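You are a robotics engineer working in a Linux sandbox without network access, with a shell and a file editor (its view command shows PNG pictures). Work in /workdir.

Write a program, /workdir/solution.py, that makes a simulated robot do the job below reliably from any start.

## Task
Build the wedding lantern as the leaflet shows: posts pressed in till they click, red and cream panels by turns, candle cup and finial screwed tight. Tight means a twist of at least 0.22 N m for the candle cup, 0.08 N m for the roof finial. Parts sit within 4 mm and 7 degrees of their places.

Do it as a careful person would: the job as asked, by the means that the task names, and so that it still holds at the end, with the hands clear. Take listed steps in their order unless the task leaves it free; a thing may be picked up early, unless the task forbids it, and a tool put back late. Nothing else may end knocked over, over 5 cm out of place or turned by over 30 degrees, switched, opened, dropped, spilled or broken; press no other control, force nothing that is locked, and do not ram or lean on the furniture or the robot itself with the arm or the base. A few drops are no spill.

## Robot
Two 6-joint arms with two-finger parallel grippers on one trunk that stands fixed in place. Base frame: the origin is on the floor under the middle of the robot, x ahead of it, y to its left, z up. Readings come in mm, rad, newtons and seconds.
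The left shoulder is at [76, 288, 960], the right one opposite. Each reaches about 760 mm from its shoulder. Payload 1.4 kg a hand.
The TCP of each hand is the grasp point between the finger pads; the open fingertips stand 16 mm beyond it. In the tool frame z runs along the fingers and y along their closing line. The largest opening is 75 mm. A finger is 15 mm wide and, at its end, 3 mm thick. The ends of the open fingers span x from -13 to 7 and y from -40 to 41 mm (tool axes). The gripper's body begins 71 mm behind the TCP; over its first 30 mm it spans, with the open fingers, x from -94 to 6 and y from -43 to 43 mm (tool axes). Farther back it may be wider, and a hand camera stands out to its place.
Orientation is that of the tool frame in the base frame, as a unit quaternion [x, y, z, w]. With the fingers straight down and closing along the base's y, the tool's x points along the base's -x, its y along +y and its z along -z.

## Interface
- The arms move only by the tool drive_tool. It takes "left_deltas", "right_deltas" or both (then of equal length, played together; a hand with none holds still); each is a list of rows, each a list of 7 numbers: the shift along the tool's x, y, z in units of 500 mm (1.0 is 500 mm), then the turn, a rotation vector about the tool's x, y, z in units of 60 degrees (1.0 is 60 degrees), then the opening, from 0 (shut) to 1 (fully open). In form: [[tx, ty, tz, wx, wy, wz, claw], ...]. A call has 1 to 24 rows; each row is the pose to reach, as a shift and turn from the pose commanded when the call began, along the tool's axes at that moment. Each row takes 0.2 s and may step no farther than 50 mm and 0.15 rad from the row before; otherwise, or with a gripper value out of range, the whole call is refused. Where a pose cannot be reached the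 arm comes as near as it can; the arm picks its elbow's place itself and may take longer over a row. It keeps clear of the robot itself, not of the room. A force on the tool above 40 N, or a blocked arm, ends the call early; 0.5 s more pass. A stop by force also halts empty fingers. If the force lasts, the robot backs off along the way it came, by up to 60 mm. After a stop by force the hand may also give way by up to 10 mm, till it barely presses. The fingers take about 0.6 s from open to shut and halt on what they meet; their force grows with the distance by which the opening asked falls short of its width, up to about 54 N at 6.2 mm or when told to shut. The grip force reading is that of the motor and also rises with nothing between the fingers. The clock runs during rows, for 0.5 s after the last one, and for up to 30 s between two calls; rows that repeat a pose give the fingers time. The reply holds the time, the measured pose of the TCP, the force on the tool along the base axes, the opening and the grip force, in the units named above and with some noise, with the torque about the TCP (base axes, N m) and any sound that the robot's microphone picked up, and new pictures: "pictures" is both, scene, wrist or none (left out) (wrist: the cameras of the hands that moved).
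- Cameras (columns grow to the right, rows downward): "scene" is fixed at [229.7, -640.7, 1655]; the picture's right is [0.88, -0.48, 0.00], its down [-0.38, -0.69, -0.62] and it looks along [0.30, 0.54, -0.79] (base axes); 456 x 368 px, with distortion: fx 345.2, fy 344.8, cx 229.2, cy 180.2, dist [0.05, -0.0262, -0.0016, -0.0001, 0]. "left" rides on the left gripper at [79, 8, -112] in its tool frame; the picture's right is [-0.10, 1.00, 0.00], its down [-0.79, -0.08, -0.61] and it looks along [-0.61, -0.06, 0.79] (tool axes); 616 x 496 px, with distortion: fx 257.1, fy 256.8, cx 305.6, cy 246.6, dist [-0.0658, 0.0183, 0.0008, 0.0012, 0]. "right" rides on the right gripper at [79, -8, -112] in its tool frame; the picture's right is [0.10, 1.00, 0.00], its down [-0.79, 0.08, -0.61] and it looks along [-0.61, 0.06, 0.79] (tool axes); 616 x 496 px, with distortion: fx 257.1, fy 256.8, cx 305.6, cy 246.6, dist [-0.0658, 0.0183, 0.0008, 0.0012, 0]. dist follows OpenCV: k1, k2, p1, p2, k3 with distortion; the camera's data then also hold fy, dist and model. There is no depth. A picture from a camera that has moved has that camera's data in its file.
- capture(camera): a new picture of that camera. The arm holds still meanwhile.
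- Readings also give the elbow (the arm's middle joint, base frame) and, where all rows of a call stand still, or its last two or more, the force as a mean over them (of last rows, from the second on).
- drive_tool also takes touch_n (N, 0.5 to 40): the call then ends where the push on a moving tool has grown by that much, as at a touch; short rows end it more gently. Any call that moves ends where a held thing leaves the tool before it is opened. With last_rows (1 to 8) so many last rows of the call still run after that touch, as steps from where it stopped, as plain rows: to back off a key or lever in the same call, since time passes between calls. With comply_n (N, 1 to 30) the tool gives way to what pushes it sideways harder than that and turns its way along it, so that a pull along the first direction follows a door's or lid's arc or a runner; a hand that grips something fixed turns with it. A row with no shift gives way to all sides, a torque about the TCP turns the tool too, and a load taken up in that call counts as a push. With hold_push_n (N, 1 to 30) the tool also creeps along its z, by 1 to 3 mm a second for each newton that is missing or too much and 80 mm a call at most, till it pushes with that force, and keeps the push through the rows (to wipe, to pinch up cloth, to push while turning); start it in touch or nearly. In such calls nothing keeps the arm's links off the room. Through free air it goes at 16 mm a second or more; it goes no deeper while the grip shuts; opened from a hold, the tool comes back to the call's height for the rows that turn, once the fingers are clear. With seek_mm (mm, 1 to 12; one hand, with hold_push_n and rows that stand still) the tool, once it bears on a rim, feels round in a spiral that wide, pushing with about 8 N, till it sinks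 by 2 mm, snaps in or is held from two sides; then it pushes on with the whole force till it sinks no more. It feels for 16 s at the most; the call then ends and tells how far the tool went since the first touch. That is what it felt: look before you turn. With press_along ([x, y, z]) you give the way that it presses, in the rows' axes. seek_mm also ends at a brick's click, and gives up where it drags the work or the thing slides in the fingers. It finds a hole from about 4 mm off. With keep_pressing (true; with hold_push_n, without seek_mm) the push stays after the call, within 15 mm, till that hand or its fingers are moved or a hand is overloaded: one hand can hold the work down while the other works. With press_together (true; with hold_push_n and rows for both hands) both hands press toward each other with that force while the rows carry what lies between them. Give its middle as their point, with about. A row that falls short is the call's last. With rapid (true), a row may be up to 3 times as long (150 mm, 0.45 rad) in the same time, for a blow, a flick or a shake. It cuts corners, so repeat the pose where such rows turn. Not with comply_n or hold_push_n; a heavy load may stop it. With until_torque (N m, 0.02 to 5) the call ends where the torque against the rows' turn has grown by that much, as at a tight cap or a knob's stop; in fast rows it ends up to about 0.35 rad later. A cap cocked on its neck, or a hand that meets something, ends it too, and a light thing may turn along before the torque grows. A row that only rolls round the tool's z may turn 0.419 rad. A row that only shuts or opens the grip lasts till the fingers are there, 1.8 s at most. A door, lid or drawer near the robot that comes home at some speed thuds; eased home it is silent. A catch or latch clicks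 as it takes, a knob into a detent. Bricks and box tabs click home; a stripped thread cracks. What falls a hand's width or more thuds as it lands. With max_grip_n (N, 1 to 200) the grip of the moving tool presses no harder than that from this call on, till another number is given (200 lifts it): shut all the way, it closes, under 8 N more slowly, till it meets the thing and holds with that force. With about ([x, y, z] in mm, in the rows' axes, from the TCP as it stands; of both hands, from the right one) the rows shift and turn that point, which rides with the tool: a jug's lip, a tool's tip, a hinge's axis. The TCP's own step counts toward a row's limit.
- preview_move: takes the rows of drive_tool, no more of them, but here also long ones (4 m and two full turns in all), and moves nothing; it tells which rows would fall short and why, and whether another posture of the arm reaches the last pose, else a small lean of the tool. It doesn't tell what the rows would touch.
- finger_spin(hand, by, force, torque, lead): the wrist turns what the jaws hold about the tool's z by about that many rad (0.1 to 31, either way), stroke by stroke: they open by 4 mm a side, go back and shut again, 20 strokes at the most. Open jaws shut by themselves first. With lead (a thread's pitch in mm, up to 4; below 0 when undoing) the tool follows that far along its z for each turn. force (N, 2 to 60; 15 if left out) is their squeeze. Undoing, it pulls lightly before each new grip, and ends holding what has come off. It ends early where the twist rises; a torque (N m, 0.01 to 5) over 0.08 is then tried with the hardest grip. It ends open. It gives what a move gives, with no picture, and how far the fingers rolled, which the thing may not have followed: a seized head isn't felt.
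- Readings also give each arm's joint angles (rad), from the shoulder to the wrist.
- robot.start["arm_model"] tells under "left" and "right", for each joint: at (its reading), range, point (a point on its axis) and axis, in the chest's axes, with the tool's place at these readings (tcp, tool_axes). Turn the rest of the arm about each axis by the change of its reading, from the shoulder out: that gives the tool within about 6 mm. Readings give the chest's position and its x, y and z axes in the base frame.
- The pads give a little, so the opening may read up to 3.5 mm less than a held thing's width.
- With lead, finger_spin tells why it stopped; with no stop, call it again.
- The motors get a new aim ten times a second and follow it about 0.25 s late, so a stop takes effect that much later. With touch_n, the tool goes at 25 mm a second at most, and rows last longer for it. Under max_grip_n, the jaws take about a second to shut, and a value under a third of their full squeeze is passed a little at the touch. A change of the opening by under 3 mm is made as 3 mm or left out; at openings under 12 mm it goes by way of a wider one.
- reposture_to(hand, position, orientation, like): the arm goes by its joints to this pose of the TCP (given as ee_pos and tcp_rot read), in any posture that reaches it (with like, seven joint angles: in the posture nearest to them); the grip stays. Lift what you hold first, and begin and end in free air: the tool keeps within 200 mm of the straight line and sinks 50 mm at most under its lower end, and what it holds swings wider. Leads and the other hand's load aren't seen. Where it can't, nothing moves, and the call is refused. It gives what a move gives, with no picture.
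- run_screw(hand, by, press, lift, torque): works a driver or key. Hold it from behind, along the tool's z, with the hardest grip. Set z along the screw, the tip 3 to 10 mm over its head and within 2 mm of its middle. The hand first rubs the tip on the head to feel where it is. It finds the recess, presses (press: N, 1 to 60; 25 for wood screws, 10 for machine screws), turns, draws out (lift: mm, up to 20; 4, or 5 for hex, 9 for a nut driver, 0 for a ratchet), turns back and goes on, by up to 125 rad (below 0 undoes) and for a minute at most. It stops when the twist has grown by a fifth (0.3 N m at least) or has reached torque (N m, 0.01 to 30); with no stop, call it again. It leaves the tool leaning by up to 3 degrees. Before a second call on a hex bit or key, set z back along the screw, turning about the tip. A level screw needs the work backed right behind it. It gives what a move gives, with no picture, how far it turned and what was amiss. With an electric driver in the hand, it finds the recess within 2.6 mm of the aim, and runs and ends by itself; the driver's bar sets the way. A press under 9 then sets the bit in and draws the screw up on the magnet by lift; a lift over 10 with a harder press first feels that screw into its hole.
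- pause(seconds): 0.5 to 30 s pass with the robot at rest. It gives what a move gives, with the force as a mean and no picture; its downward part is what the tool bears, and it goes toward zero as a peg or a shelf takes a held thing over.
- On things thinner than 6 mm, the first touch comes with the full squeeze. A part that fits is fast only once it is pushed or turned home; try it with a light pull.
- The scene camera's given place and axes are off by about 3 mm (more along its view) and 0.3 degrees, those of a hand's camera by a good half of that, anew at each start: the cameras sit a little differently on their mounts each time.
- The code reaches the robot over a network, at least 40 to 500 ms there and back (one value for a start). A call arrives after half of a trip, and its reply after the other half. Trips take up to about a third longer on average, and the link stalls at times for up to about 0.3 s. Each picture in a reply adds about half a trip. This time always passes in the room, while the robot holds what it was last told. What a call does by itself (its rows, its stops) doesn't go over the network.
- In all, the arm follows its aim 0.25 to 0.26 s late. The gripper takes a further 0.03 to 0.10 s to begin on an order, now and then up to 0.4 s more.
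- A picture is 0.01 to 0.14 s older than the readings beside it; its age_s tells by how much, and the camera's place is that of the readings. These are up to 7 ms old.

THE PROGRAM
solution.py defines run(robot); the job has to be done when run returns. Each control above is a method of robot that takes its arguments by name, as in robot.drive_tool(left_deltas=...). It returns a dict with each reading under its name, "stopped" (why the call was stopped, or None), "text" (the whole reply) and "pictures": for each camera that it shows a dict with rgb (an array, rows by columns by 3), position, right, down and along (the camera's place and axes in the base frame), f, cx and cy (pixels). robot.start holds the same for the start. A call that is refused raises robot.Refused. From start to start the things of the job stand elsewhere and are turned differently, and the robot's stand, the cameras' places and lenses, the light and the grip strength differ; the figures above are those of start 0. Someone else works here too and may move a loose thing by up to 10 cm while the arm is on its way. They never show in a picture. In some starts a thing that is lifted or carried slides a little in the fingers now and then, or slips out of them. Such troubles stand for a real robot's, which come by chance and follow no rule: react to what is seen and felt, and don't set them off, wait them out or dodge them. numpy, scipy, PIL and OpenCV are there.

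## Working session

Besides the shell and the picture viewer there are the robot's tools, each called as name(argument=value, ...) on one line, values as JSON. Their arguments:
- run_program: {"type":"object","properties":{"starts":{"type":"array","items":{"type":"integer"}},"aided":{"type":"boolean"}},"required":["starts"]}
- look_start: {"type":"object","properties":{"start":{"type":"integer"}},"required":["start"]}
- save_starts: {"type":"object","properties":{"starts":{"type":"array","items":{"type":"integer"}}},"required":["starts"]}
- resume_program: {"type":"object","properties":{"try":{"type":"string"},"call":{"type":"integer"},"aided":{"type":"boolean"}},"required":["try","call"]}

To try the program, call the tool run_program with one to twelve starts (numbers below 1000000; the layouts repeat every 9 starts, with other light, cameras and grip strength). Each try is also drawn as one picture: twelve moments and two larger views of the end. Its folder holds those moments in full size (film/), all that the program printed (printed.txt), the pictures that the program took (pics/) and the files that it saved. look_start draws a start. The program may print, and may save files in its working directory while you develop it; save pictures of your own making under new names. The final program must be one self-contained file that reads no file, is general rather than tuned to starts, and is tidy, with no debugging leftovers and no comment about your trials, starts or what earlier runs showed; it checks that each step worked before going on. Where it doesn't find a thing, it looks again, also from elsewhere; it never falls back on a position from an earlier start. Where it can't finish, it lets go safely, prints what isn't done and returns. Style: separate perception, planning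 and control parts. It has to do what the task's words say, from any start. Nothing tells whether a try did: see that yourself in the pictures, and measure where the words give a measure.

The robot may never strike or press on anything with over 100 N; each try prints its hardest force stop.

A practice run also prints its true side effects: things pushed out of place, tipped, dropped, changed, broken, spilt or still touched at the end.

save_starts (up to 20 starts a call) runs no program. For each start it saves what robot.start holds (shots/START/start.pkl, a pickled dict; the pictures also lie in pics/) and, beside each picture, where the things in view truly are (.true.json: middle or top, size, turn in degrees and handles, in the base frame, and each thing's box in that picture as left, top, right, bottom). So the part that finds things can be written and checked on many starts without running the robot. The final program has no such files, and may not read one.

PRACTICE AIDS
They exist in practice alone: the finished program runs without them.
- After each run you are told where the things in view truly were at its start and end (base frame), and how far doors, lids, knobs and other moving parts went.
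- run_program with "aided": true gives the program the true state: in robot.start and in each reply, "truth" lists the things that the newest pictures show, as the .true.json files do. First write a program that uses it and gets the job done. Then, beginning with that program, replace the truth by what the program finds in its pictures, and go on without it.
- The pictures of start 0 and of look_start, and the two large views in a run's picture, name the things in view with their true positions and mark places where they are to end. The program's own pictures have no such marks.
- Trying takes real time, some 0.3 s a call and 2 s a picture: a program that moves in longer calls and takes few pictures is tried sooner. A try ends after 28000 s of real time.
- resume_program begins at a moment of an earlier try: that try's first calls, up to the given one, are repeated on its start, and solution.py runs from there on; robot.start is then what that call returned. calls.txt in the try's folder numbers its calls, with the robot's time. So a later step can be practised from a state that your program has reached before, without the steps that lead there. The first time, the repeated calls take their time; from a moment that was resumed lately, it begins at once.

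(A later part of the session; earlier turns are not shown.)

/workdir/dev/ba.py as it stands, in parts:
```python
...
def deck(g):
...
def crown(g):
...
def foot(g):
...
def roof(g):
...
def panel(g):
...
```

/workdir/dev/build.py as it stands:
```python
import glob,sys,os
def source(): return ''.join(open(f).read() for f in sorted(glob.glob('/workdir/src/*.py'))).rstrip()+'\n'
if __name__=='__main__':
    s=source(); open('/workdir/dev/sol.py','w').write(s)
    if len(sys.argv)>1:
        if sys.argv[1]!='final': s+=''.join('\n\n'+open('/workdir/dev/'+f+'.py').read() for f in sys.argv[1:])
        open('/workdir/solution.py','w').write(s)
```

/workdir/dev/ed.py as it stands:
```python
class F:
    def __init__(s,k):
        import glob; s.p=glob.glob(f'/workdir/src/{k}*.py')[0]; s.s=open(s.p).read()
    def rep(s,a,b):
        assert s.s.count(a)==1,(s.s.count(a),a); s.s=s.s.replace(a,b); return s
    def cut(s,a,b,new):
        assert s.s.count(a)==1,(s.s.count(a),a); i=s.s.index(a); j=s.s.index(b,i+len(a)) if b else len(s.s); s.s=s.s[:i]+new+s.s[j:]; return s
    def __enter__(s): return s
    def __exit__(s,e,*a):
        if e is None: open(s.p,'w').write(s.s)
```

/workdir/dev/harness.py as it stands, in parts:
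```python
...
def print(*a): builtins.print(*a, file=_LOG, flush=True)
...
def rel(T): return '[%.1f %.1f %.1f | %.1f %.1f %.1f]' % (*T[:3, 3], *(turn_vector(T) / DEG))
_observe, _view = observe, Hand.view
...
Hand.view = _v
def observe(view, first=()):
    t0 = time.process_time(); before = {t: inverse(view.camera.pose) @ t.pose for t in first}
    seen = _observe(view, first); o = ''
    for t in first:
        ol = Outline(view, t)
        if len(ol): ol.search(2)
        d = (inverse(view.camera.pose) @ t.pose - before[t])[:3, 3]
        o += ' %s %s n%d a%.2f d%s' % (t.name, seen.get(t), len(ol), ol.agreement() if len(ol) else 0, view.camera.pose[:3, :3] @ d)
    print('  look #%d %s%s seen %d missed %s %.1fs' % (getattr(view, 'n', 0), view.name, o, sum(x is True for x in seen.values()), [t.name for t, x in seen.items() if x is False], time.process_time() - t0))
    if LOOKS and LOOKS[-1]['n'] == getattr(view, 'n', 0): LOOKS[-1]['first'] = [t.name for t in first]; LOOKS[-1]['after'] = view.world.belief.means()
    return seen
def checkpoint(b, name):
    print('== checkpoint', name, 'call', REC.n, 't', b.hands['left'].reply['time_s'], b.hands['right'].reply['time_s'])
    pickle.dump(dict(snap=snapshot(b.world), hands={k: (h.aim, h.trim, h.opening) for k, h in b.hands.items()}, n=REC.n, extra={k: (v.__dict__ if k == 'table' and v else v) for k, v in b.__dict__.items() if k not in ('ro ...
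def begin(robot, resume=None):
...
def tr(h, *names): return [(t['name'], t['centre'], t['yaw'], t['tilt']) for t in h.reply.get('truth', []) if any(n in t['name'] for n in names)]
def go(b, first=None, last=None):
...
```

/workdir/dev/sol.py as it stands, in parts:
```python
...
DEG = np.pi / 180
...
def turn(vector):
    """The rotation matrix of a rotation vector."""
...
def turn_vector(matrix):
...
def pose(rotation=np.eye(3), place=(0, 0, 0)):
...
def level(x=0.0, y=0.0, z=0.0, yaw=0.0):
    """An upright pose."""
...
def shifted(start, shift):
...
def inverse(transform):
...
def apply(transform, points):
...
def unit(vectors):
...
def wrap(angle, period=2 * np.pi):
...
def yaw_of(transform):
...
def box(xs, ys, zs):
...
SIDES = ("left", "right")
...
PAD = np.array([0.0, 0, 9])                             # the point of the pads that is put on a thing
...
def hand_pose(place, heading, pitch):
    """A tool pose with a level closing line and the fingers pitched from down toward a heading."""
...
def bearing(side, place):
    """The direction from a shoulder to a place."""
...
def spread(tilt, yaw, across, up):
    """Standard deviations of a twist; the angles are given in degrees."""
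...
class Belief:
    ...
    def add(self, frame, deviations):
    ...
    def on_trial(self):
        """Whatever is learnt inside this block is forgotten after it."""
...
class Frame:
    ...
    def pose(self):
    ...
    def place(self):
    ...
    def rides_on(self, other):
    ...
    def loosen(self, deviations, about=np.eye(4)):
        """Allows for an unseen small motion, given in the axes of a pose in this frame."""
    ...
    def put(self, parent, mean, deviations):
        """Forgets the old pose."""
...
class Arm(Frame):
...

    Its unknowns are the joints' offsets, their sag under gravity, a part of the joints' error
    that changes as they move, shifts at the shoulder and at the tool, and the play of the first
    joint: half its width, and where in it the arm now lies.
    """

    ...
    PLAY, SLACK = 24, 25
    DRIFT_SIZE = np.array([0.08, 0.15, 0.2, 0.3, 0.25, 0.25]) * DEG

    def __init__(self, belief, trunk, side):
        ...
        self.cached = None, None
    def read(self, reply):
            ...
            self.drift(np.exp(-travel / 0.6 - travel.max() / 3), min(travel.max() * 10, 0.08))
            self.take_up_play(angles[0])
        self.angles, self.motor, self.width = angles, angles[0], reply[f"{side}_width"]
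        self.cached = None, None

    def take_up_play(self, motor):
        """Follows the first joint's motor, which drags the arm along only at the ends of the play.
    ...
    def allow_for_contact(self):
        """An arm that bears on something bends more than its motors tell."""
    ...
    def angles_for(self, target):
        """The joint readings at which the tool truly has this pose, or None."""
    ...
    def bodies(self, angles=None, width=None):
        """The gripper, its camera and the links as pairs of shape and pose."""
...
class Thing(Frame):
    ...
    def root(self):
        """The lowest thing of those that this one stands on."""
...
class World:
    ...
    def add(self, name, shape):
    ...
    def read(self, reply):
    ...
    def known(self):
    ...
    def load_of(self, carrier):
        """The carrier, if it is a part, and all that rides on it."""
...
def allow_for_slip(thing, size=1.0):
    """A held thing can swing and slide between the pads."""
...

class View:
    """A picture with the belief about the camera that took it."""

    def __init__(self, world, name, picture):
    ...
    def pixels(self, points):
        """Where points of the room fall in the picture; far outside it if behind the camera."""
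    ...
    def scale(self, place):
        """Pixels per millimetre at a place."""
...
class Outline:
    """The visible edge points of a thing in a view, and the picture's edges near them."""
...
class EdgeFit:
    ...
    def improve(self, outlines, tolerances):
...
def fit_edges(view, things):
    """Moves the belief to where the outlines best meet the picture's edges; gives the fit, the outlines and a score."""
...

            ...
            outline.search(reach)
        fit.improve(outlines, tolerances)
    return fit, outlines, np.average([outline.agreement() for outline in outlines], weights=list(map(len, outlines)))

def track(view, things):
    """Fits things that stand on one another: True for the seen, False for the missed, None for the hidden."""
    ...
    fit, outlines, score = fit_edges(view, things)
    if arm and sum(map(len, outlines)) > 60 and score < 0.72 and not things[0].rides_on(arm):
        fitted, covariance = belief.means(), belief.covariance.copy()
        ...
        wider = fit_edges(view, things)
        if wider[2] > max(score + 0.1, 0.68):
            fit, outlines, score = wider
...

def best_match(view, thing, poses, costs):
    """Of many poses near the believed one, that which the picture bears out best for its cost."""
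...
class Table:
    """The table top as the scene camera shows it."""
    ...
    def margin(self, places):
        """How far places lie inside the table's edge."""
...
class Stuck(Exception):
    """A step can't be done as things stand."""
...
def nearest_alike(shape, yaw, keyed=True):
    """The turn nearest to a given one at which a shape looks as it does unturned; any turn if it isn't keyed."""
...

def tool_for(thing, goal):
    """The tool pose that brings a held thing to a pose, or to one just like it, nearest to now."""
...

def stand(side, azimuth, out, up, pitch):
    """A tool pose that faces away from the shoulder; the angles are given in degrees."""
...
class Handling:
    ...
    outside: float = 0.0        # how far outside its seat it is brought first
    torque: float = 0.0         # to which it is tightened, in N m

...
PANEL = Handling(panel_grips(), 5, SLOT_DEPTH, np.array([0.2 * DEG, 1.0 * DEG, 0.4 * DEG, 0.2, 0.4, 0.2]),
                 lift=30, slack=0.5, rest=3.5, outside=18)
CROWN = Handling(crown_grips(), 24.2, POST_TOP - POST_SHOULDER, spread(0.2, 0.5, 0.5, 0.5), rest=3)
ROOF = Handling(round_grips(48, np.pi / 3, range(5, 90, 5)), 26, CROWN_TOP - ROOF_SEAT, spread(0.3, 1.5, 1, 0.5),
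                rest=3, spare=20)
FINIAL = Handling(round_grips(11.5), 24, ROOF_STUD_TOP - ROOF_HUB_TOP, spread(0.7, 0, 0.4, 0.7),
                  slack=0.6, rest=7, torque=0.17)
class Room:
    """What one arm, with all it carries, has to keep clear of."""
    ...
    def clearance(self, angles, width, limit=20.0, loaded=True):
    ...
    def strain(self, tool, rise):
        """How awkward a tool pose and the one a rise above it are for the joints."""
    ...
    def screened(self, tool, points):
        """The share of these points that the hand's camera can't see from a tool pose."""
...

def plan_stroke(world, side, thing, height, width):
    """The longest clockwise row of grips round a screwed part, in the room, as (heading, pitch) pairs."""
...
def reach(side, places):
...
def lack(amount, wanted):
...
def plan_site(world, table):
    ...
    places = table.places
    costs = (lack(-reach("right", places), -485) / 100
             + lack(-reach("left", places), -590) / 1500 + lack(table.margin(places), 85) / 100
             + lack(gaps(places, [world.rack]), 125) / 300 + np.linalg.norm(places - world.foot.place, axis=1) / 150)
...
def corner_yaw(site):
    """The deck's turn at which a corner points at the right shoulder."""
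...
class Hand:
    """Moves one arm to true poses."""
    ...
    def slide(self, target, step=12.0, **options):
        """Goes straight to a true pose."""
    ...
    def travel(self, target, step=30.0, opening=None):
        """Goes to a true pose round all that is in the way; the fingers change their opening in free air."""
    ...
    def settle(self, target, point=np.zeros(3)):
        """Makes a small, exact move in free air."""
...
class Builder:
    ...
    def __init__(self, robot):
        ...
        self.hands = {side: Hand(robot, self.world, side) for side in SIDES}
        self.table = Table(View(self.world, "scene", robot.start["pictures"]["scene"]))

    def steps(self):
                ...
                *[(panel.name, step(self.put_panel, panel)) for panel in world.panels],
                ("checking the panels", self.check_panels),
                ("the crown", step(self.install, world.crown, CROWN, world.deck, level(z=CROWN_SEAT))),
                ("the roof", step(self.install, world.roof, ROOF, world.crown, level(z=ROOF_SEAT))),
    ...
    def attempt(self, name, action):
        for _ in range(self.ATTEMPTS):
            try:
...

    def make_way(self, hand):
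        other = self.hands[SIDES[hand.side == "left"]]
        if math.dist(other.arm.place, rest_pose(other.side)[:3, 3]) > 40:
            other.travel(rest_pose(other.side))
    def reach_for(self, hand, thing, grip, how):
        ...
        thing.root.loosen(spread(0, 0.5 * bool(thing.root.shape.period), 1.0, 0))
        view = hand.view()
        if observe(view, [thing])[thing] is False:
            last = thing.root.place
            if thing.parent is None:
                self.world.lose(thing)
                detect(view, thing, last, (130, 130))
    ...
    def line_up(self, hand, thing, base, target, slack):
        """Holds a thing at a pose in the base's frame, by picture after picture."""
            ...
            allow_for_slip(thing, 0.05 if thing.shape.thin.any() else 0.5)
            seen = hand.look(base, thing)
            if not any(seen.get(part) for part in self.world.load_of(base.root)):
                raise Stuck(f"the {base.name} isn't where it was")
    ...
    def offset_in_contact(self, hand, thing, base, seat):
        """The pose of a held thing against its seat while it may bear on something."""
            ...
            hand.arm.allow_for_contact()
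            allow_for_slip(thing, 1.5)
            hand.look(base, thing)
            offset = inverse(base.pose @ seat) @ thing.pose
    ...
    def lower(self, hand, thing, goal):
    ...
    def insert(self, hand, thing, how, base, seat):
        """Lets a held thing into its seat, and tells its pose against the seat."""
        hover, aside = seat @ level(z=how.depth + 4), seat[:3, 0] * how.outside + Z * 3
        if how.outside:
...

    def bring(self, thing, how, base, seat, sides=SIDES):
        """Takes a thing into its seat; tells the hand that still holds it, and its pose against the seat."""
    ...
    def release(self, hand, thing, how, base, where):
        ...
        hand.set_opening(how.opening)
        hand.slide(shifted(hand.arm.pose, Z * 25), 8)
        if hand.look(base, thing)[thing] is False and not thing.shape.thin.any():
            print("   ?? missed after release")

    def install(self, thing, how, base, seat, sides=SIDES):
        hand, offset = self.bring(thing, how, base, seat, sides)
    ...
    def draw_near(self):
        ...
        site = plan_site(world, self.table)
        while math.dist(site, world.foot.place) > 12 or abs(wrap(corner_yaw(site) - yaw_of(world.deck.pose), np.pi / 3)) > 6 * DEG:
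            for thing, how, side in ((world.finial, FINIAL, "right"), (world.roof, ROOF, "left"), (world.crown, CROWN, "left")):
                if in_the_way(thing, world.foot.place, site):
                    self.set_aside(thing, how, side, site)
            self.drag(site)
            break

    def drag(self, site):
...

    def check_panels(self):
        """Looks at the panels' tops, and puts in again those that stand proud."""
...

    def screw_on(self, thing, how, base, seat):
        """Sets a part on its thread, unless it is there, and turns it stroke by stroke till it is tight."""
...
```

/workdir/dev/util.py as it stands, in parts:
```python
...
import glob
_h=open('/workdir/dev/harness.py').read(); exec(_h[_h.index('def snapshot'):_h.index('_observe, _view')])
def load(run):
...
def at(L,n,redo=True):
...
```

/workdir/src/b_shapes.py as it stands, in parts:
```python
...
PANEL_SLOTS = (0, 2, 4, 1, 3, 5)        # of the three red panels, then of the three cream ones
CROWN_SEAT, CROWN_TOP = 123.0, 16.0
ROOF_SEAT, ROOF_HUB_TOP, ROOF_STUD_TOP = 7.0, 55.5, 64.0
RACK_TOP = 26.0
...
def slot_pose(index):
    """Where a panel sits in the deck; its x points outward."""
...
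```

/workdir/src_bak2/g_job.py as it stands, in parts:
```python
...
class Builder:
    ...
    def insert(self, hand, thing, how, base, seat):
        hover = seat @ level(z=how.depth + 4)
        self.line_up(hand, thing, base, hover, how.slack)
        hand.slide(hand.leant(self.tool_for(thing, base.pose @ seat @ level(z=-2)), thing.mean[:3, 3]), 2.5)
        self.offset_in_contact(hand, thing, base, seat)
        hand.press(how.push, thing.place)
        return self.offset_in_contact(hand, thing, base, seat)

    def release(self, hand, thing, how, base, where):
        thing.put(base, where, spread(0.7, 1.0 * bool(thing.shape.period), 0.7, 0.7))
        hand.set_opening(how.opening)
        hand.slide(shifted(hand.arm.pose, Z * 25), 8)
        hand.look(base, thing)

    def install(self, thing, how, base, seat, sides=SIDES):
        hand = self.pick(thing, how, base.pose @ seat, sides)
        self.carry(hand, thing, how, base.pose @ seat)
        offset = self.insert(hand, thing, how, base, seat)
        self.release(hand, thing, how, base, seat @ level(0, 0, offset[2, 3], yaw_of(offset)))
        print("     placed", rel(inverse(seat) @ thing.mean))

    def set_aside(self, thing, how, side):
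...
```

View /workdir/view/a.png

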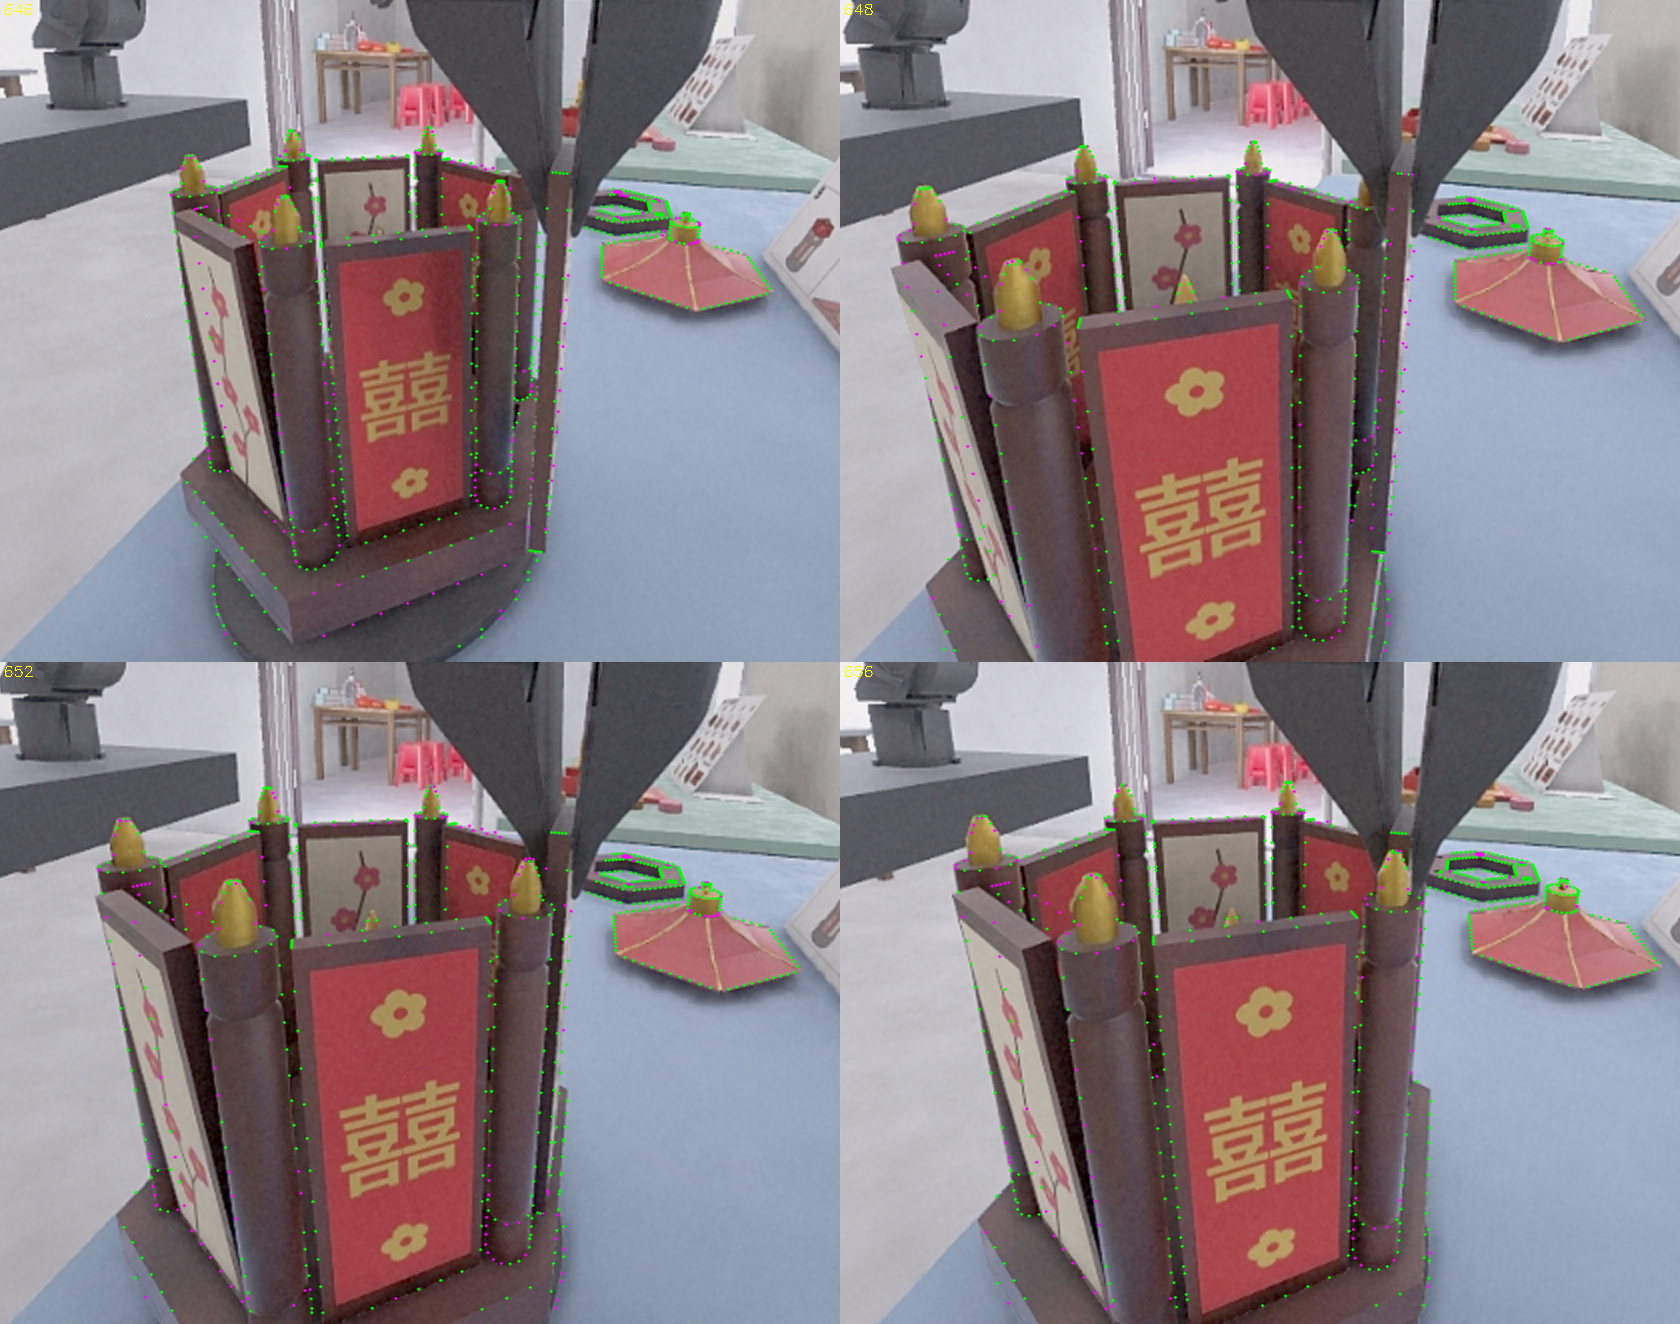

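```bash
cd /workdir/dev; sed -i "s/^    print(l\['n'\].*/    R=turn(-Z*bearing(v.name,arm.reading[:3,3])); (sc>.7 and sum(map(len,ol))>200) and print(l['n'],'%.2f'%sc,np.round(arm.angles\/DEG).astype(int), np.round(R@(T-arm.reading)[:3,3],1), np.round(R@turn_vector(T@inverse(arm.reading))\/DEG,1))/" t9.py; python3 t9.py 19 380 500 497 | awk 'NR%2==0'; python3 t9.py 20 500 590 583| awk 'NR%2==0'; python3 t9.py 21 817 880 856
```

```text
395 0.94 [32 44 62 46 89 -3] [-12.8  -1.8  -7.5] [ 0.1  3.6 -0.6]
399 0.95 [32 43 66 42 88 -3] [-12.9  -2.3  -7.1] [ 0.1  3.6 -0.7]
407 0.93 [32 43 64 44 88 -3] [-13.   -2.4  -7.6] [ 0.1  3.6 -0.7]
418 0.91 [21 42 66 44 88 -4] [-11.6  -3.6  -6.6] [ 0.3  3.5 -0.8]
422 0.91 [21 42 69 41 88 -4] [-11.5  -3.3  -6.1] [ 0.3  3.4 -1. ]
428 0.90 [21 42 65 44 88 -4] [-11.5  -2.   -6.8] [ 0.3  3.5 -0.7]
440 0.91 [34 39 68 54 89 -2] [-13.   -2.5  -4.8] [-0.2  3.6 -0.8]
444 0.92 [34 40 71 51 89 -2] [-13.   -3.4  -4.5] [-0.1  3.5 -0.9]
450 0.90 [34 39 67 55 89 -2] [-13.1  -3.3  -4.9] [-0.1  3.4 -0.8]
462 0.92 [21 33 79 45 88 -5] [-11.4  -3.4  -4.5] [ 0.2  3.4 -0.9]
466 0.93 [21 33 82 41 88 -5] [-11.5  -3.6  -4.3] [ 0.2  3.3 -1. ]
474 0.93 [21 33 79 45 88 -4] [-11.5  -2.7  -5.1] [ 0.2  3.5 -0.9]
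487 0.94 [28 26 90 41 91  2] [-12.1  -2.3  -4.6] [ 0.   3.3 -0.7]
491 0.94 [28 27 92 38 91  2] [-12.2  -3.8  -4.5] [-0.   3.3 -0.8]
497 0.94 [28 27 89 42 91  2] [-12.2  -3.9  -5.3] [ 0.2  3.3 -0.9]
503 0.88 [ 14  13 130 -10 101   9] [-7.6 -3.4 -9.6] [ 0.6  3.2 -0.5]
511 0.79 [ 40  63  28  71 132  68] [-17.1   2.7  -9.1] [-0.5  3.   0.1]
515 0.80 [ 39  64  29  69 132  67] [-16.8   1.9  -9.8] [-0.6  2.9  0.2]
519 0.83 [ 38  53  49  60 131  67] [-11.4  -5.4  -6.1] [-0.7  2.5 -0.4]
523 0.81 [ 39  52  50  59 132  66] [-11.2  -7.6  -6.4] [-0.7  2.5 -0.7]
527 0.82 [ 39  53  52  57 132  67] [-11.2  -6.8  -6.8] [-0.7  2.6 -0.6]
532 0.82 [ 39  53  47  62 132  67] [-11.5  -4.8  -6.1] [-0.7  2.5 -0.5]
536 0.91 [ 3 28 96 38 91  2] [-8.3 -0.7 -3.9] [ 0.5  3.3 -0.8]
544 0.86 [ 32  34  75  59  78 -53] [-13.9  -2.   -4.4] [-0.4  3.9 -0.9]
548 0.90 [ 32  34  75  59  77 -54] [-14.2  -2.9  -4.7] [-0.4  3.8 -1.1]
552 0.90 [ 30  38  69  61  77 -55] [-14.1  -1.5  -4.3] [-0.3  3.8 -0.8]
556 0.89 [ 30  38  72  58  77 -55] [-13.9  -1.9  -4.3] [-0.3  3.7 -1. ]
561 0.93 [ -4  22 100  35  89  -5] [-7.9  0.9 -5. ] [ 0.8  3.4 -0.8]
568 0.91 [17 39 67 51 87 -9] [-10.8  -3.1  -5.7] [ 0.2  3.4 -1.1]
572 0.89 [19 41 65 52 87 -7] [-11.1  -3.   -5.3] [ 0.1  3.3 -1.2]
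576 0.89 [21 41 66 50 88 -5] [-11.6  -3.4  -6. ] [-0.   3.5 -1.2]
580 0.89 [21 41 69 48 88 -5] [-11.3  -2.4  -5.7] [ 0.   3.5 -1.1]
817 0.86 [27 33 60 74 89 -1] [-10.9  -3.7  -3.9] [-0.2  3.5 -1.1]
842 0.78 [36 41 64 31 90 -1] [-14.2   3.3 -12.2] [-0.3  3.8  2.3]
843 0.76 [36 41 64 31 90 -1] [-14.3   3.2 -12.2] [-0.3  3.7  2.4]
845 0.73 [36 41 67 29 90 -1] [-14.2   2.7 -12.7] [-0.3  3.9  2.3]
847 0.73 [36 41 67 28 90 -1] [-14.6   2.8 -12.8] [-0.5  3.9  2.3]
849 0.78 [36 41 67 29 90 -1] [-14.1   2.8 -12.4] [-0.4  3.8  2.2]
856 0.87 [36 41 63 31 89  0] [-13.8   0.9 -13.2] [-0.3  3.7  1.9]
```

```bash
cd /workdir/dev; python3 - <<'EOF'
from util import *
L=load(21)
for n in (608,618,635,646,648,656,817,842):
    v=at(L,n,True); w=v.world; out=[]
    for p,k in zip(w.panels,PANEL_SLOTS):
        if p.parent is not w.deck: continue
        p.mean=slot_pose(k)
        ch=box(np.arange(-6,6.1,.25)*DEG,(-.5,0,.5),(-1,-.5,0,.5,1))
        poses=np.array([p.pose@level(z=8)@pose(turn(Y*a),(0,b,c))@level(z=-8) for a,b,c in ch])
        b=best_match(v,p,poses,0); out.append('%5.1f(%d)'%(turn_vector(inverse(p.pose)@b)[1]/DEG,len(Outline(v,p))))
    print(n,out)
EOF
python3 show.py 21 817 845 868 874 -s 1.1
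```

```text
608 ['  2.2(29)', '  0.5(53)', '  0.5(40)', '  0.2(19)']
618 [' -0.5(34)', ' -0.3(53)', '  0.0(35)', '  0.2(17)']
635 [' -0.5(33)', '  0.0(42)', '  3.2(19)', '  0.2(27)', '  4.0(20)']
646 ['  1.5(19)', '  2.0(16)', '  1.5(53)', '  0.7(29)', '  3.5(26)']
648 ['  2.2(22)', '  1.8(22)', '  0.5(40)', ' -0.2(30)', '  3.5(24)']
656 ['  1.5(14)', '  2.8(19)', ' -0.2(52)', '  1.2(32)', '  4.0(25)']
817 ['  2.3(28)', '  0.8(41)', '  0.2(23)', '  0.5(18)', '  3.5(53)', '  3.8(31)']
842 ['  0.0(3)', '  0.0(16)', '  0.0(6)', '  3.5(37)', '  0.0(2)', '  0.0(3)']
```

View /workdir/view/a.png

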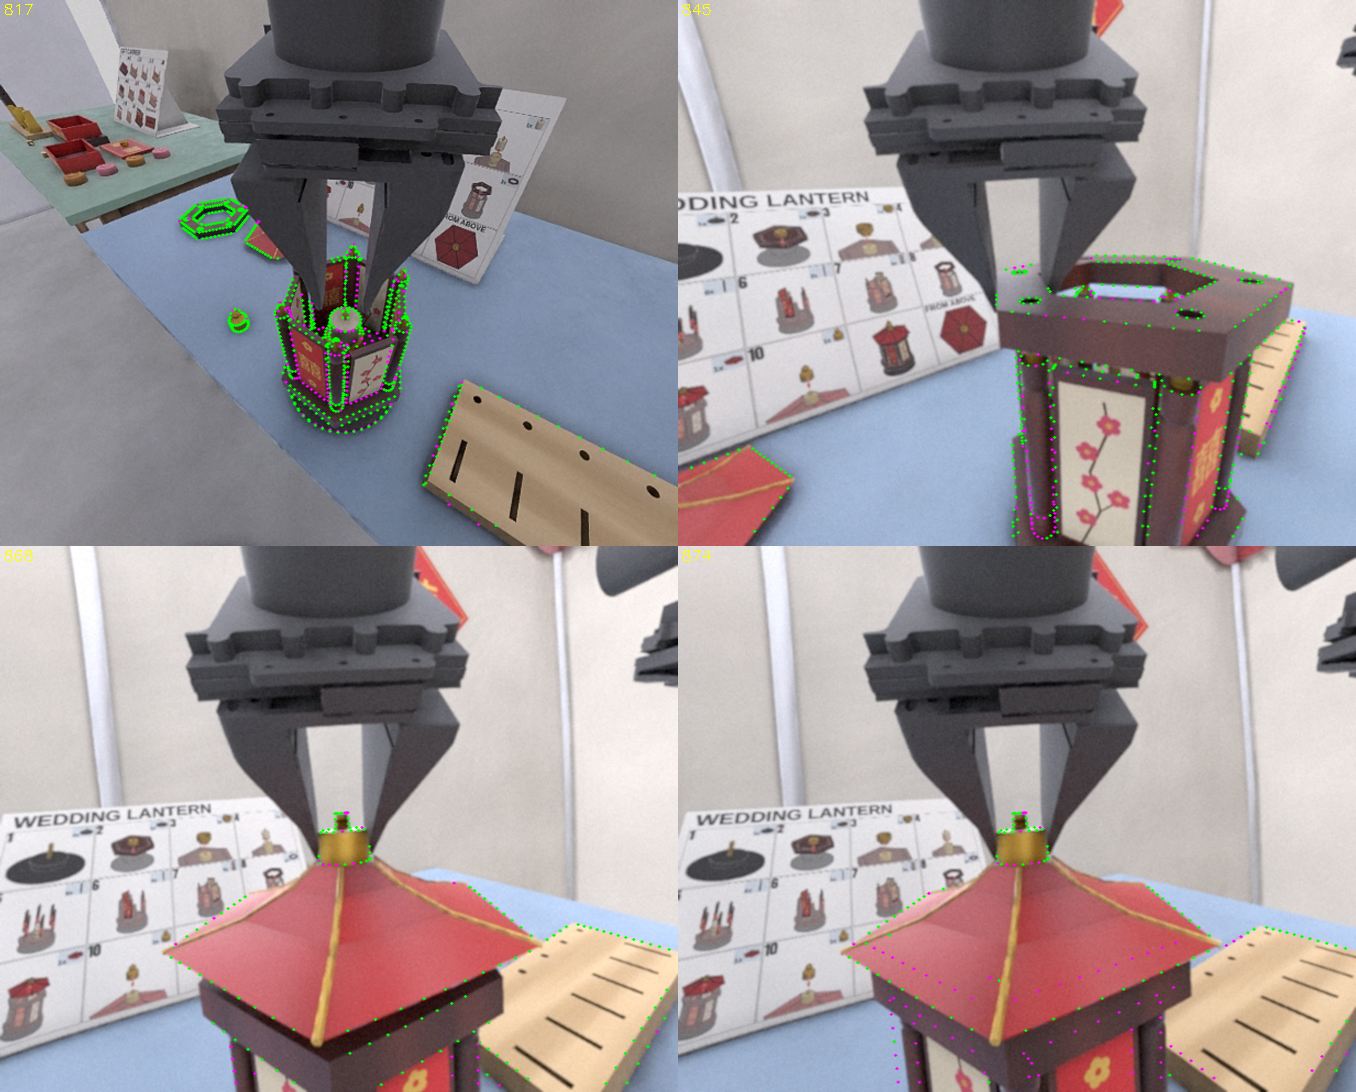

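```bash
cd /workdir/dev; python3 - <<'EOF'
from ed import F
with F('b') as f:
    f.rep('CROWN_SEAT, CROWN_TOP = 123.0, 16.0','CROWN_SEAT, CROWN_TOP = 123.5, 16.0').rep('= 7.0, 55.5, 64.0','= 7.5, 55.5, 64.0')
with F('c') as f:
    f.rep('''            self.take_up_play(angles[0])
''','''            self.take_up_play(angles[0])
            stretch = min(angles[2], self.STRETCHED) - min(self.angles[2], self.STRETCHED)
            slots = self.slots[self.BASE]
            self.belief.covariance[slots, slots] += (np.array([0.35, 0.35, 0.2]) * stretch / DEG) ** 2
''')
    f.rep('''    DRIFT_SIZE = ''','''    STRETCHED = 50 * DEG                    # with a straighter elbow the readings are less to be trusted
    DRIFT_SIZE = ''')
with F('d') as f:
    f.rep('''    if arm and sum(map(len, outlines)) > 60 and score < 0.72 and not things[0].rides_on(arm):''','''    if arm and sum(map(len, outlines)) > 100 and score < 0.72 and not things[0].root.parent:''')
    f.rep('''        if wider[2] > max(score + 0.1, 0.68):''','''        if wider[2] > max(score + 0.1, 0.72):''')
    f.rep('''        fit.improve(outlines, tolerances)
    return fit, outlines, np.average(''','''        fit.improve(outlines, tolerances)
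    return fit, outlines, np.average(''')
    f.cut('def best_match(','def observe(','''def best_match(views, thing, poses, costs):
    """Of many poses near the believed one, that which the pictures bear out best for its cost."""
    support, count = 0.0, 10
    for outline in (Outline(view, thing) for view in views):
        if len(outline):
            points = outline.points @ poses[:, :3, :3].transpose(0, 2, 1) + poses[:, None, :3, 3]
            support, count = support + outline.support(outline.view.pixels(points)), count + len(outline)
    return poses[np.argmax(support / count - costs)]


def follow_slip(views, thing):
    """Finds a held thing in the pictures, where it may have swung or slid between the pads."""
    allow_for_slip(thing)
    with thing.belief.on_trial():
        fits = [fit_edges(view, [thing])[1:] for view in views]
    if any(outlines and score < 0.8 for outlines, score in fits):
        print("     slip?", [(round(score, 2), sum(map(len, outlines))) for outlines, score in fits], rel(thing.mean))
        pads = thing.parent.pose @ level(*PAD)
        held = inverse(pads) @ thing.pose
        step = 0.8 / np.linalg.norm(apply(held, thing.shape.cloud), axis=1).max()
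        swings = np.arange(-round(0.4 / step), round(0.4 / step) + 1) * step
        slides = box(range(-6, 7, 2), [0], range(-16, 7))
        poses = np.repeat([pads @ pose(turn(Y * swing)) @ held for swing in swings], len(slides), 0)
        poses[:, :3, 3] += np.tile(slides @ [np.cross(pads[:3, 1], Z), pads[:3, 1], Z], (len(swings), 1))
        costs = np.add.outer((swings / 0.25) ** 2, (slides[:, 0] / 3) ** 2 + (slides[:, 2] / 10) ** 2).ravel() / 70
        thing.mean = inverse(thing.parent.pose) @ best_match(views, thing, poses, costs)
        thing.loosen(np.array([0.2 * DEG, 1.5 * step, 0.2 * DEG, 1.2, 0.1, 1.0]), inverse(thing.mean) @ level(*PAD))
    return any([track(view, [thing])[thing] for view in views])


def follow_lean(views, panel):
    """Finds how a panel leans in its slot, and tells how much higher than believed it stands."""
    changes = box(np.arange(-4, 4.1, 0.5) * DEG, (-1, 0, 1), np.arange(-1, 16, 0.5))
    poses = np.array([panel.pose @ pose(turn(Y * lean), (0, aside, up)) for lean, aside, up in changes])
    change = inverse(panel.pose) @ best_match(views, panel, poses, 0.03 * (changes[:, 2] > 2) + np.abs(changes[:, 0]) / 10)
    panel.mean = panel.mean @ pose(change[:3, :3], change[:3, 3] * (change[2, 3] > PANEL_PROUD))
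    return change[2, 3]


''')
    f.rep('''def observe(view, first=()):
    """Updates the belief from all that a view shows, and tells for each thing whether it was seen."""
    world, groups, seen = view.world, {}, {}
    things = [thing for thing in world.known() if view.name == "scene" or view.scale(thing.root.place) > 0.55]
''','''def observe(view, first=(), skipped=()):
    """Updates the belief from all that a view shows, and tells for each thing whether it was seen."""
    world, groups, seen = view.world, {}, {}
    things = [thing for thing in world.known()
              if thing not in skipped and (view.name == "scene" or view.scale(thing.root.place) > 0.55)]
''')
    f.rep('''

class View:''','''PANEL_PROUD = 4.0       # a panel that shows higher than this is not in its slot


class View:''')
with F('e') as f:
    f.rep('''    torque: float = 0.0 ''','''    watched: bool = False       # whether it takes the other hand's camera to see it go in
    torque: float = 0.0 ''')
    f.rep('lift=30, slack=0.5, rest=3.5, outside=18)','lift=30, slack=0.5, rest=3.5, outside=18, watched=True)')
    f.rep('''                rest=3, spare=20)''','''                rest=3, spare=20, watched=True)''')
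    f.rep('''def plan_stroke(''','''def plan_watch(world, side, thing, goal):
    """A free tool pose from which a hand's camera sees the other hand put a thing in, from the side."""
    room, worker = Room(world, side), thing.parent
    for shape, where in worker.bodies(worker.angles_for(goal @ inverse(thing.mean))):
        room.add(shape, where, 15.0)
    points = np.vstack([apply(where, thing.shape.cloud[::5]) for where in (goal, thing.pose)])
    middle, other_way = points.mean(0), unit((thing.place - world.cameras[worker.side].place)[:2])
    sight, best = turn(-Y * 17 * DEG) @ Z, (np.inf, None)
    for turned, pitch, away in itertools.product(range(-80, 81, 20), (15, 30, 45, 60), (230, 280, 330)):
        heading = bearing(side, middle) + turned * DEG
        tool = hand_pose((0, 0, 0), heading, pitch * DEG)
        tool[:3, 3] = middle - apply(tool, room.eye + away * sight)
        cost = room.strain(tool, 0) + away / 200 + 1.5 * (other_way @ [np.cos(heading), np.sin(heading)]) ** 2
        if cost < best[0]:
            cost += 4 * room.screened(tool, points)
        if cost < best[0] and room.clearance(room.arm.angles_for(tool), room.arm.width, 25) > 20:
            best = cost, tool
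    return best[1]


def plan_stroke(''')
    f.rep('''(lack(-reach("right", places), -485) / 100''','''(lack(-reach("right", places), -472) / 100''').rep('lack(table.margin(places), 85) / 100','lack(table.margin(places), 78) / 40')
with F('g') as f:
    f.rep('''        self.table = Table(''','''        self.watcher = None                 # the idle hand, while its camera watches the other one
        self.table = Table(''')
    f.rep('''    def make_way(self, hand):
        other = self.hands[SIDES[hand.side == "left"]]
''','''    def other(self, hand):
        return self.hands[SIDES[hand.side == "left"]]

    def views(self, hand):
        return [eye.view() for eye in (hand, self.watcher) if eye]

    def look(self, hand, *first):
        """The things that new pictures show where they are believed to be."""
        return {thing for view in self.views(hand) for thing, seen in observe(view, first).items() if seen}

    def make_way(self, hand):
        other, self.watcher = self.other(hand), None
''')
    f.rep('''        view = hand.view()
        follow_slip(view, thing)
        if not observe(view, [thing])[thing]:
            raise Stuck(f"the {thing.name} doesn't show in the fingers")
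''','''        if (how.watched or self.failures) and not self.watcher:
            stand = plan_watch(self.world, self.other(hand).side, thing, nearest_seat(thing, seat))
            if stand is not None:
                self.other(hand).travel(stand)
                self.watcher = self.other(hand)
        views = self.views(hand)
        for view in views:
            observe(view, skipped=[thing])
        if not follow_slip(views, thing):
            raise Stuck(f"the {thing.name} doesn't show in the fingers")
''')
    f.rep('''        for _ in range(self.ATTEMPTS):''','''        for self.failures in range(self.ATTEMPTS):''')
    f.rep('''        self.watcher = None                 #''','''        self.failures = 0                   # of the present step
        self.watcher = None                 #''')
    f.rep('''            seen = hand.look(base, thing)
            if not any(seen.get(part) for part in self.world.load_of(base.root)):''','''            if self.look(hand, base, thing).isdisjoint(self.world.load_of(base.root)):''')
    f.rep('''            allow_for_slip(thing, 1.5)
            hand.look(base, thing)''','''            allow_for_slip(thing, 1.5)
            self.look(hand, base, thing)''')
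    f.cut('''        hover, aside = seat''','''    def bring(''','''        hover = seat @ level(z=how.depth + 4)
        approach = [shifted(hover, seat[:3, 0] * how.outside * share + Z * 2) for share in (1, 0.5) if how.outside]
        try:
            for count, target in enumerate(approach + [hover]):
                if count:
                    hand.settle(tool_for(thing, base.pose @ target), thing.mean[:3, 3])
                self.line_up(hand, thing, base, target, how.slack if target is hover else 1.5)
            for allowed in sorted({max(how.depth - 2, how.rest), how.rest}, reverse=True):
                self.lower(hand, thing, base.pose @ seat @ level(z=allowed - 3))
                offset = self.offset_in_contact(hand, thing, base, seat)
                if offset[2, 3] > allowed:
                    raise Stuck(f"the {thing.name} doesn't go in")
            return offset
        except Stuck:
            hand.trim = np.eye(4)
            hand.slide(shifted(hand.arm.pose, Z * max((base.pose @ hover)[2, 3] + 4 - thing.place[2], 0)), 3)
            hand.slide(shifted(hand.arm.pose, (base.pose @ seat)[:3, 0] * how.outside), 4)
            raise

''')
    f.cut('''        hand.slide(shifted(hand.arm.pose, Z * 25), 8)
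        if hand.look(base''','''    def install(''','''        hand.slide(shifted(hand.arm.pose, Z * 28), 8)
        views = self.views(hand)
        for view in views:
            observe(view, [base], skipped=[thing])
        if how is PANEL:
            height = follow_lean(views, thing)
            print("     placed", height, rel(inverse(where) @ thing.mean))
            if height > PANEL_PROUD:
                thing.loosen(spread(1, 2, 2, 1))
                raise Stuck(f"the {thing.name} stands proud")
        elif [track(view, [thing])[thing] for view in views].count(False) == len(views):
            print("   ?? missed after release")

''')
    f.cut('''    def check_panels(self):''','''    def screw_on(''','')
    f.rep('''                ("checking the panels", self.check_panels),
''','')
    f.rep('''        while math.dist(site, world.foot.place) > 12 or abs(wrap(corner_yaw(site) - yaw_of(world.deck.pose), np.pi / 3)) > 6 * DEG:
''','''        for _ in range(3):
            if math.dist(site, world.foot.place) < 9 and abs(wrap(corner_yaw(site) - yaw_of(world.deck.pose), np.pi / 3)) < 7 * DEG:
                break
''').rep('''            self.drag(site)
            break
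''','''            self.drag(site)
''')
with F('e') as f:
    f.cut('def tool_for(','def stand(','''def nearest_seat(thing, goal):
    """The pose just like a goal that is nearest to the thing's present turn."""
    return goal @ level(yaw=nearest_alike(thing.shape, yaw_of(inverse(goal) @ thing.pose)))


def tool_for(thing, goal):
    """The tool pose that brings a held thing to a goal."""
    return nearest_seat(thing, goal) @ inverse(thing.mean)


''')
s=open('harness.py').read()
s=s.replace("def observe(view, first=()):","def observe(view, first=(), skipped=()):").replace("_observe(view, first);","_observe(view, first, skipped);").replace("if k not in ('robot', 'world', 'hands', 'eyes')","if k not in ('robot', 'world', 'hands', 'eyes', 'watcher')")
open('harness.py','w').write(s)
EOF
cat > x.py <<'EOF'
def script(robot):
    b = begin(robot, (21, 's20')); w = b.world; h = b.hands['right']
    w.crown.put(w.deck, level(z=CROWN_SEAT), CROWN.play); w.roof.put(w.crown, level(z=ROOF_SEAT), spread(.5, 2, 1.5, .7)); w.foot.loosen(spread(0, .5, 1, 0))
    b.hands['left'].arm.allow_for_contact(); b.hands['left'].slide(shifted(b.hands['left'].arm.pose, Z * 10))
    FINIAL.torque = 0.6; b.ATTEMPTS = 2
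    _w = Hand.wind
    def wind(self, targets, torque):
        if not hasattr(b, 'cp'): b.cp = 0
        b.cp += 1; checkpoint(b, 'wind%d' % b.cp); r = _w(self, targets, torque); print(tr(h, 'finial', 'roof', 'foot'))
        return r or b.cp > 6 or 'crack' in self.said
    Hand.wind = wind
    go(b, 'the finial')
EOF
python3 build.py harness x
```

```text
(no output)
```

resume_program(try="021_start0", call=879, aided=true)

```text
start 0: the program ran to its end; ended at 1313 s after 37 calls; force stops 0; side effects: lant finial is still touched; picture: runs/022_start0/film.png
truly, at the start (base frame, mm): lantern deck middle [533.0, 154.0, 756.0], turned -98.0 degrees; battery candle middle [460.0, -56.0, 768.0], turned -119.0 degrees; wedding panel middle [477.0, -225.0, 803.0], turned -90.0 degrees; blossom panel middle [476.0, -387.0, 803.0], turned -90.0 degrees; wedding panel middle [477.0, -279.0, 803.0], turned -90.0 degrees; blossom panel middle [476.0, -441.0, 803.0], turned -90.0 degrees; wedding panel middle [476.0, -333.0, 803.0], turned -90.0 degrees; blossom panel middle [475.0, -495.0, 803.0], turned -90.0 degrees; lantern crown middle [661.0, 361.0, 748.0], turned -98.0 degrees; lantern roof middle [696.0, 180.0, 772.0], turned -96.0 degrees; candle cup middle [493.0, 36.0, 754.0], turned -108.0 degrees; lantern post middle [548.0, -226.0, 818.0], turned -90.0 degrees; lantern post middle [548.0, -280.0, 818.0], turned -90.0 degrees; lantern post middle [547.0, -334.0, 818.0], turned -90.0 degrees; lantern post middle [547.0, -388.0, 818.0], turned -90.0 degrees; lantern post middle [547.0, -442.0, 818.0], turned -90.0 degrees
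truly, at the end (base frame, mm): lantern deck middle [504.0, -76.0, 786.0], turned -95.0 degrees; battery candle middle [505.0, -76.0, 846.0], turned -120.0 degrees; blossom panel middle [483.0, -30.0, 833.0], turned -65.0 degrees; wedding panel middle [454.0, -71.0, 833.0], turned -5.0 degrees; blossom panel middle [473.0, -119.0, 833.0], turned -125.0 degrees; wedding panel middle [525.0, -122.0, 833.0], turned -65.0 degrees; lantern crown middle [503.0, 289.0, 748.0], turned -116.0 degrees; lantern roof middle [488.0, -78.0, 935.0], turned -104.0 degrees; lantern post middle [509.0, -18.0, 841.0], turned -55.0 degrees; lantern post middle [551.0, -109.0, 841.0], turned -65.0 degrees; lantern post middle [457.0, -42.0, 841.0], turned -45.0 degrees; lantern post middle [499.0, -134.0, 841.0], turned -45.0 degrees; lantern post middle [452.0, -100.0, 842.0], turned -46.0 degrees; roof finial middle [491.0, -75.0, 983.0], turned -92.0 degrees; lantern foot middle [504.0, -76.0, 776.0], turned -99.0 degrees; panel rack middle [504.0, -360.0, 753.0], turned -90.0 degrees
FAILED the finial
```

```bash
cd /workdir; cut -c1-170 runs/022_start0/log.txt | grep -v "look #" | awk '/twist/{printf "%s ", $2; next} {print}'; grep "look #" runs/022_start0/log.txt | head -14 | cut -c1-170
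```

```text
STEP the finial
     held [4.2 -0.1 16.8 | 26.3 -148.9 -6.8] 23.4
     miss 9.60 [7.9 -6.1 5.1 | 2.3 0.5 -10.5] slack -0.26
     miss 1.93 [-0.8 -2.5 -1.9 | 0.2 0.2 -10.6] slack -0.39
     miss 0.93 [0.1 -0.7 -0.0 | 0.2 -0.2 -10.6] slack -0.33
     miss 0.14 [0.2 -0.1 -0.1 | 0.2 -0.2 -10.6] slack -0.28
     offset [-1.1 0.1 9.2 | 0.8 -0.5 -10.7] [-0.7 -0.2  2.1]
the finial: the finial doesn't go in
     slip? [(np.float64(0.76), 30), (0.0, 0)] [4.2 0.0 16.8 | 26.6 -149.6 -6.4]
     held [3.0 0.1 18.5 | 27.2 -152.8 -5.7] 23.4
     miss 1.65 [-1.6 0.1 3.7 | 0.7 -1.8 -19.8] slack -0.27
the finial: the roof isn't where it was
FAILED the finial
  look #885 right finial True n49 a0.85 d[-3.8  3.6 -1.5] seen 2 missed ['post 2'] 0.2s
  look #887 right finial True n48 a0.88 d[-1.6  1.2  0.2] seen 2 missed ['post 2'] 0.2s
  look #893 right seen 1 missed [] 0.2s
  look #894 right roof True n102 a0.90 d[-0.8  1.4  0. ] finial True n31 a0.92 d[-0.3 -0.2  0.2] seen 2 missed [] 0.3s
  look #896 right roof True n87 a0.94 d[-1.6  2.9  0.1] finial True n30 a0.83 d[ 0.1  0.1 -0.1] seen 2 missed [] 0.3s
  look #898 right roof True n91 a0.97 d[-0.6  0.8  0.2] finial True n30 a0.84 d[ 0.1  0.1 -0.1] seen 2 missed [] 0.2s
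  look #900 right roof True n92 a0.95 d[-0.2  0.2 -0.1] finial True n30 a0.88 d[-0.  0. -0.] seen 2 missed [] 0.2s
  look #902 right roof True n87 a0.83 d[ 0.8  0.4 -1.1] finial True n30 a0.79 d[ 0.1  0.1 -0.1] seen 4 missed [] 0.2s
  look #908 right seen 0 missed ['roof', 'post 4', 'post 5'] 0.3s
  look #909 left seen 2 missed [] 0.4s
  look #910 right roof False n96 a0.23 d[-0. -0.  0.] finial True n28 a0.73 d[ 0.3  0.1 -0.1] seen 1 missed ['roof', 'deck', 'post 4', 'post 5'] 0.4s
  look #911 left roof True n99 a0.54 d[ 0.1 -0.2 -0. ] finial None n11 a0.27 d[ 0.1  0.1 -0. ] seen 2 missed [] 0.3s
  look #913 right roof False n87 a0.36 d[-0. -0. -0.] finial True n28 a0.92 d[-0.1 -0.   0.1] seen 1 missed ['roof', 'deck', 'post 4', 'post 5'] 0.4s
  look #914 left roof False n95 a0.29 d[0. 0. 0.] finial None n11 a0.27 d[0. 0. 0.] seen 0 missed ['roof', 'crown'] 0.3s
```

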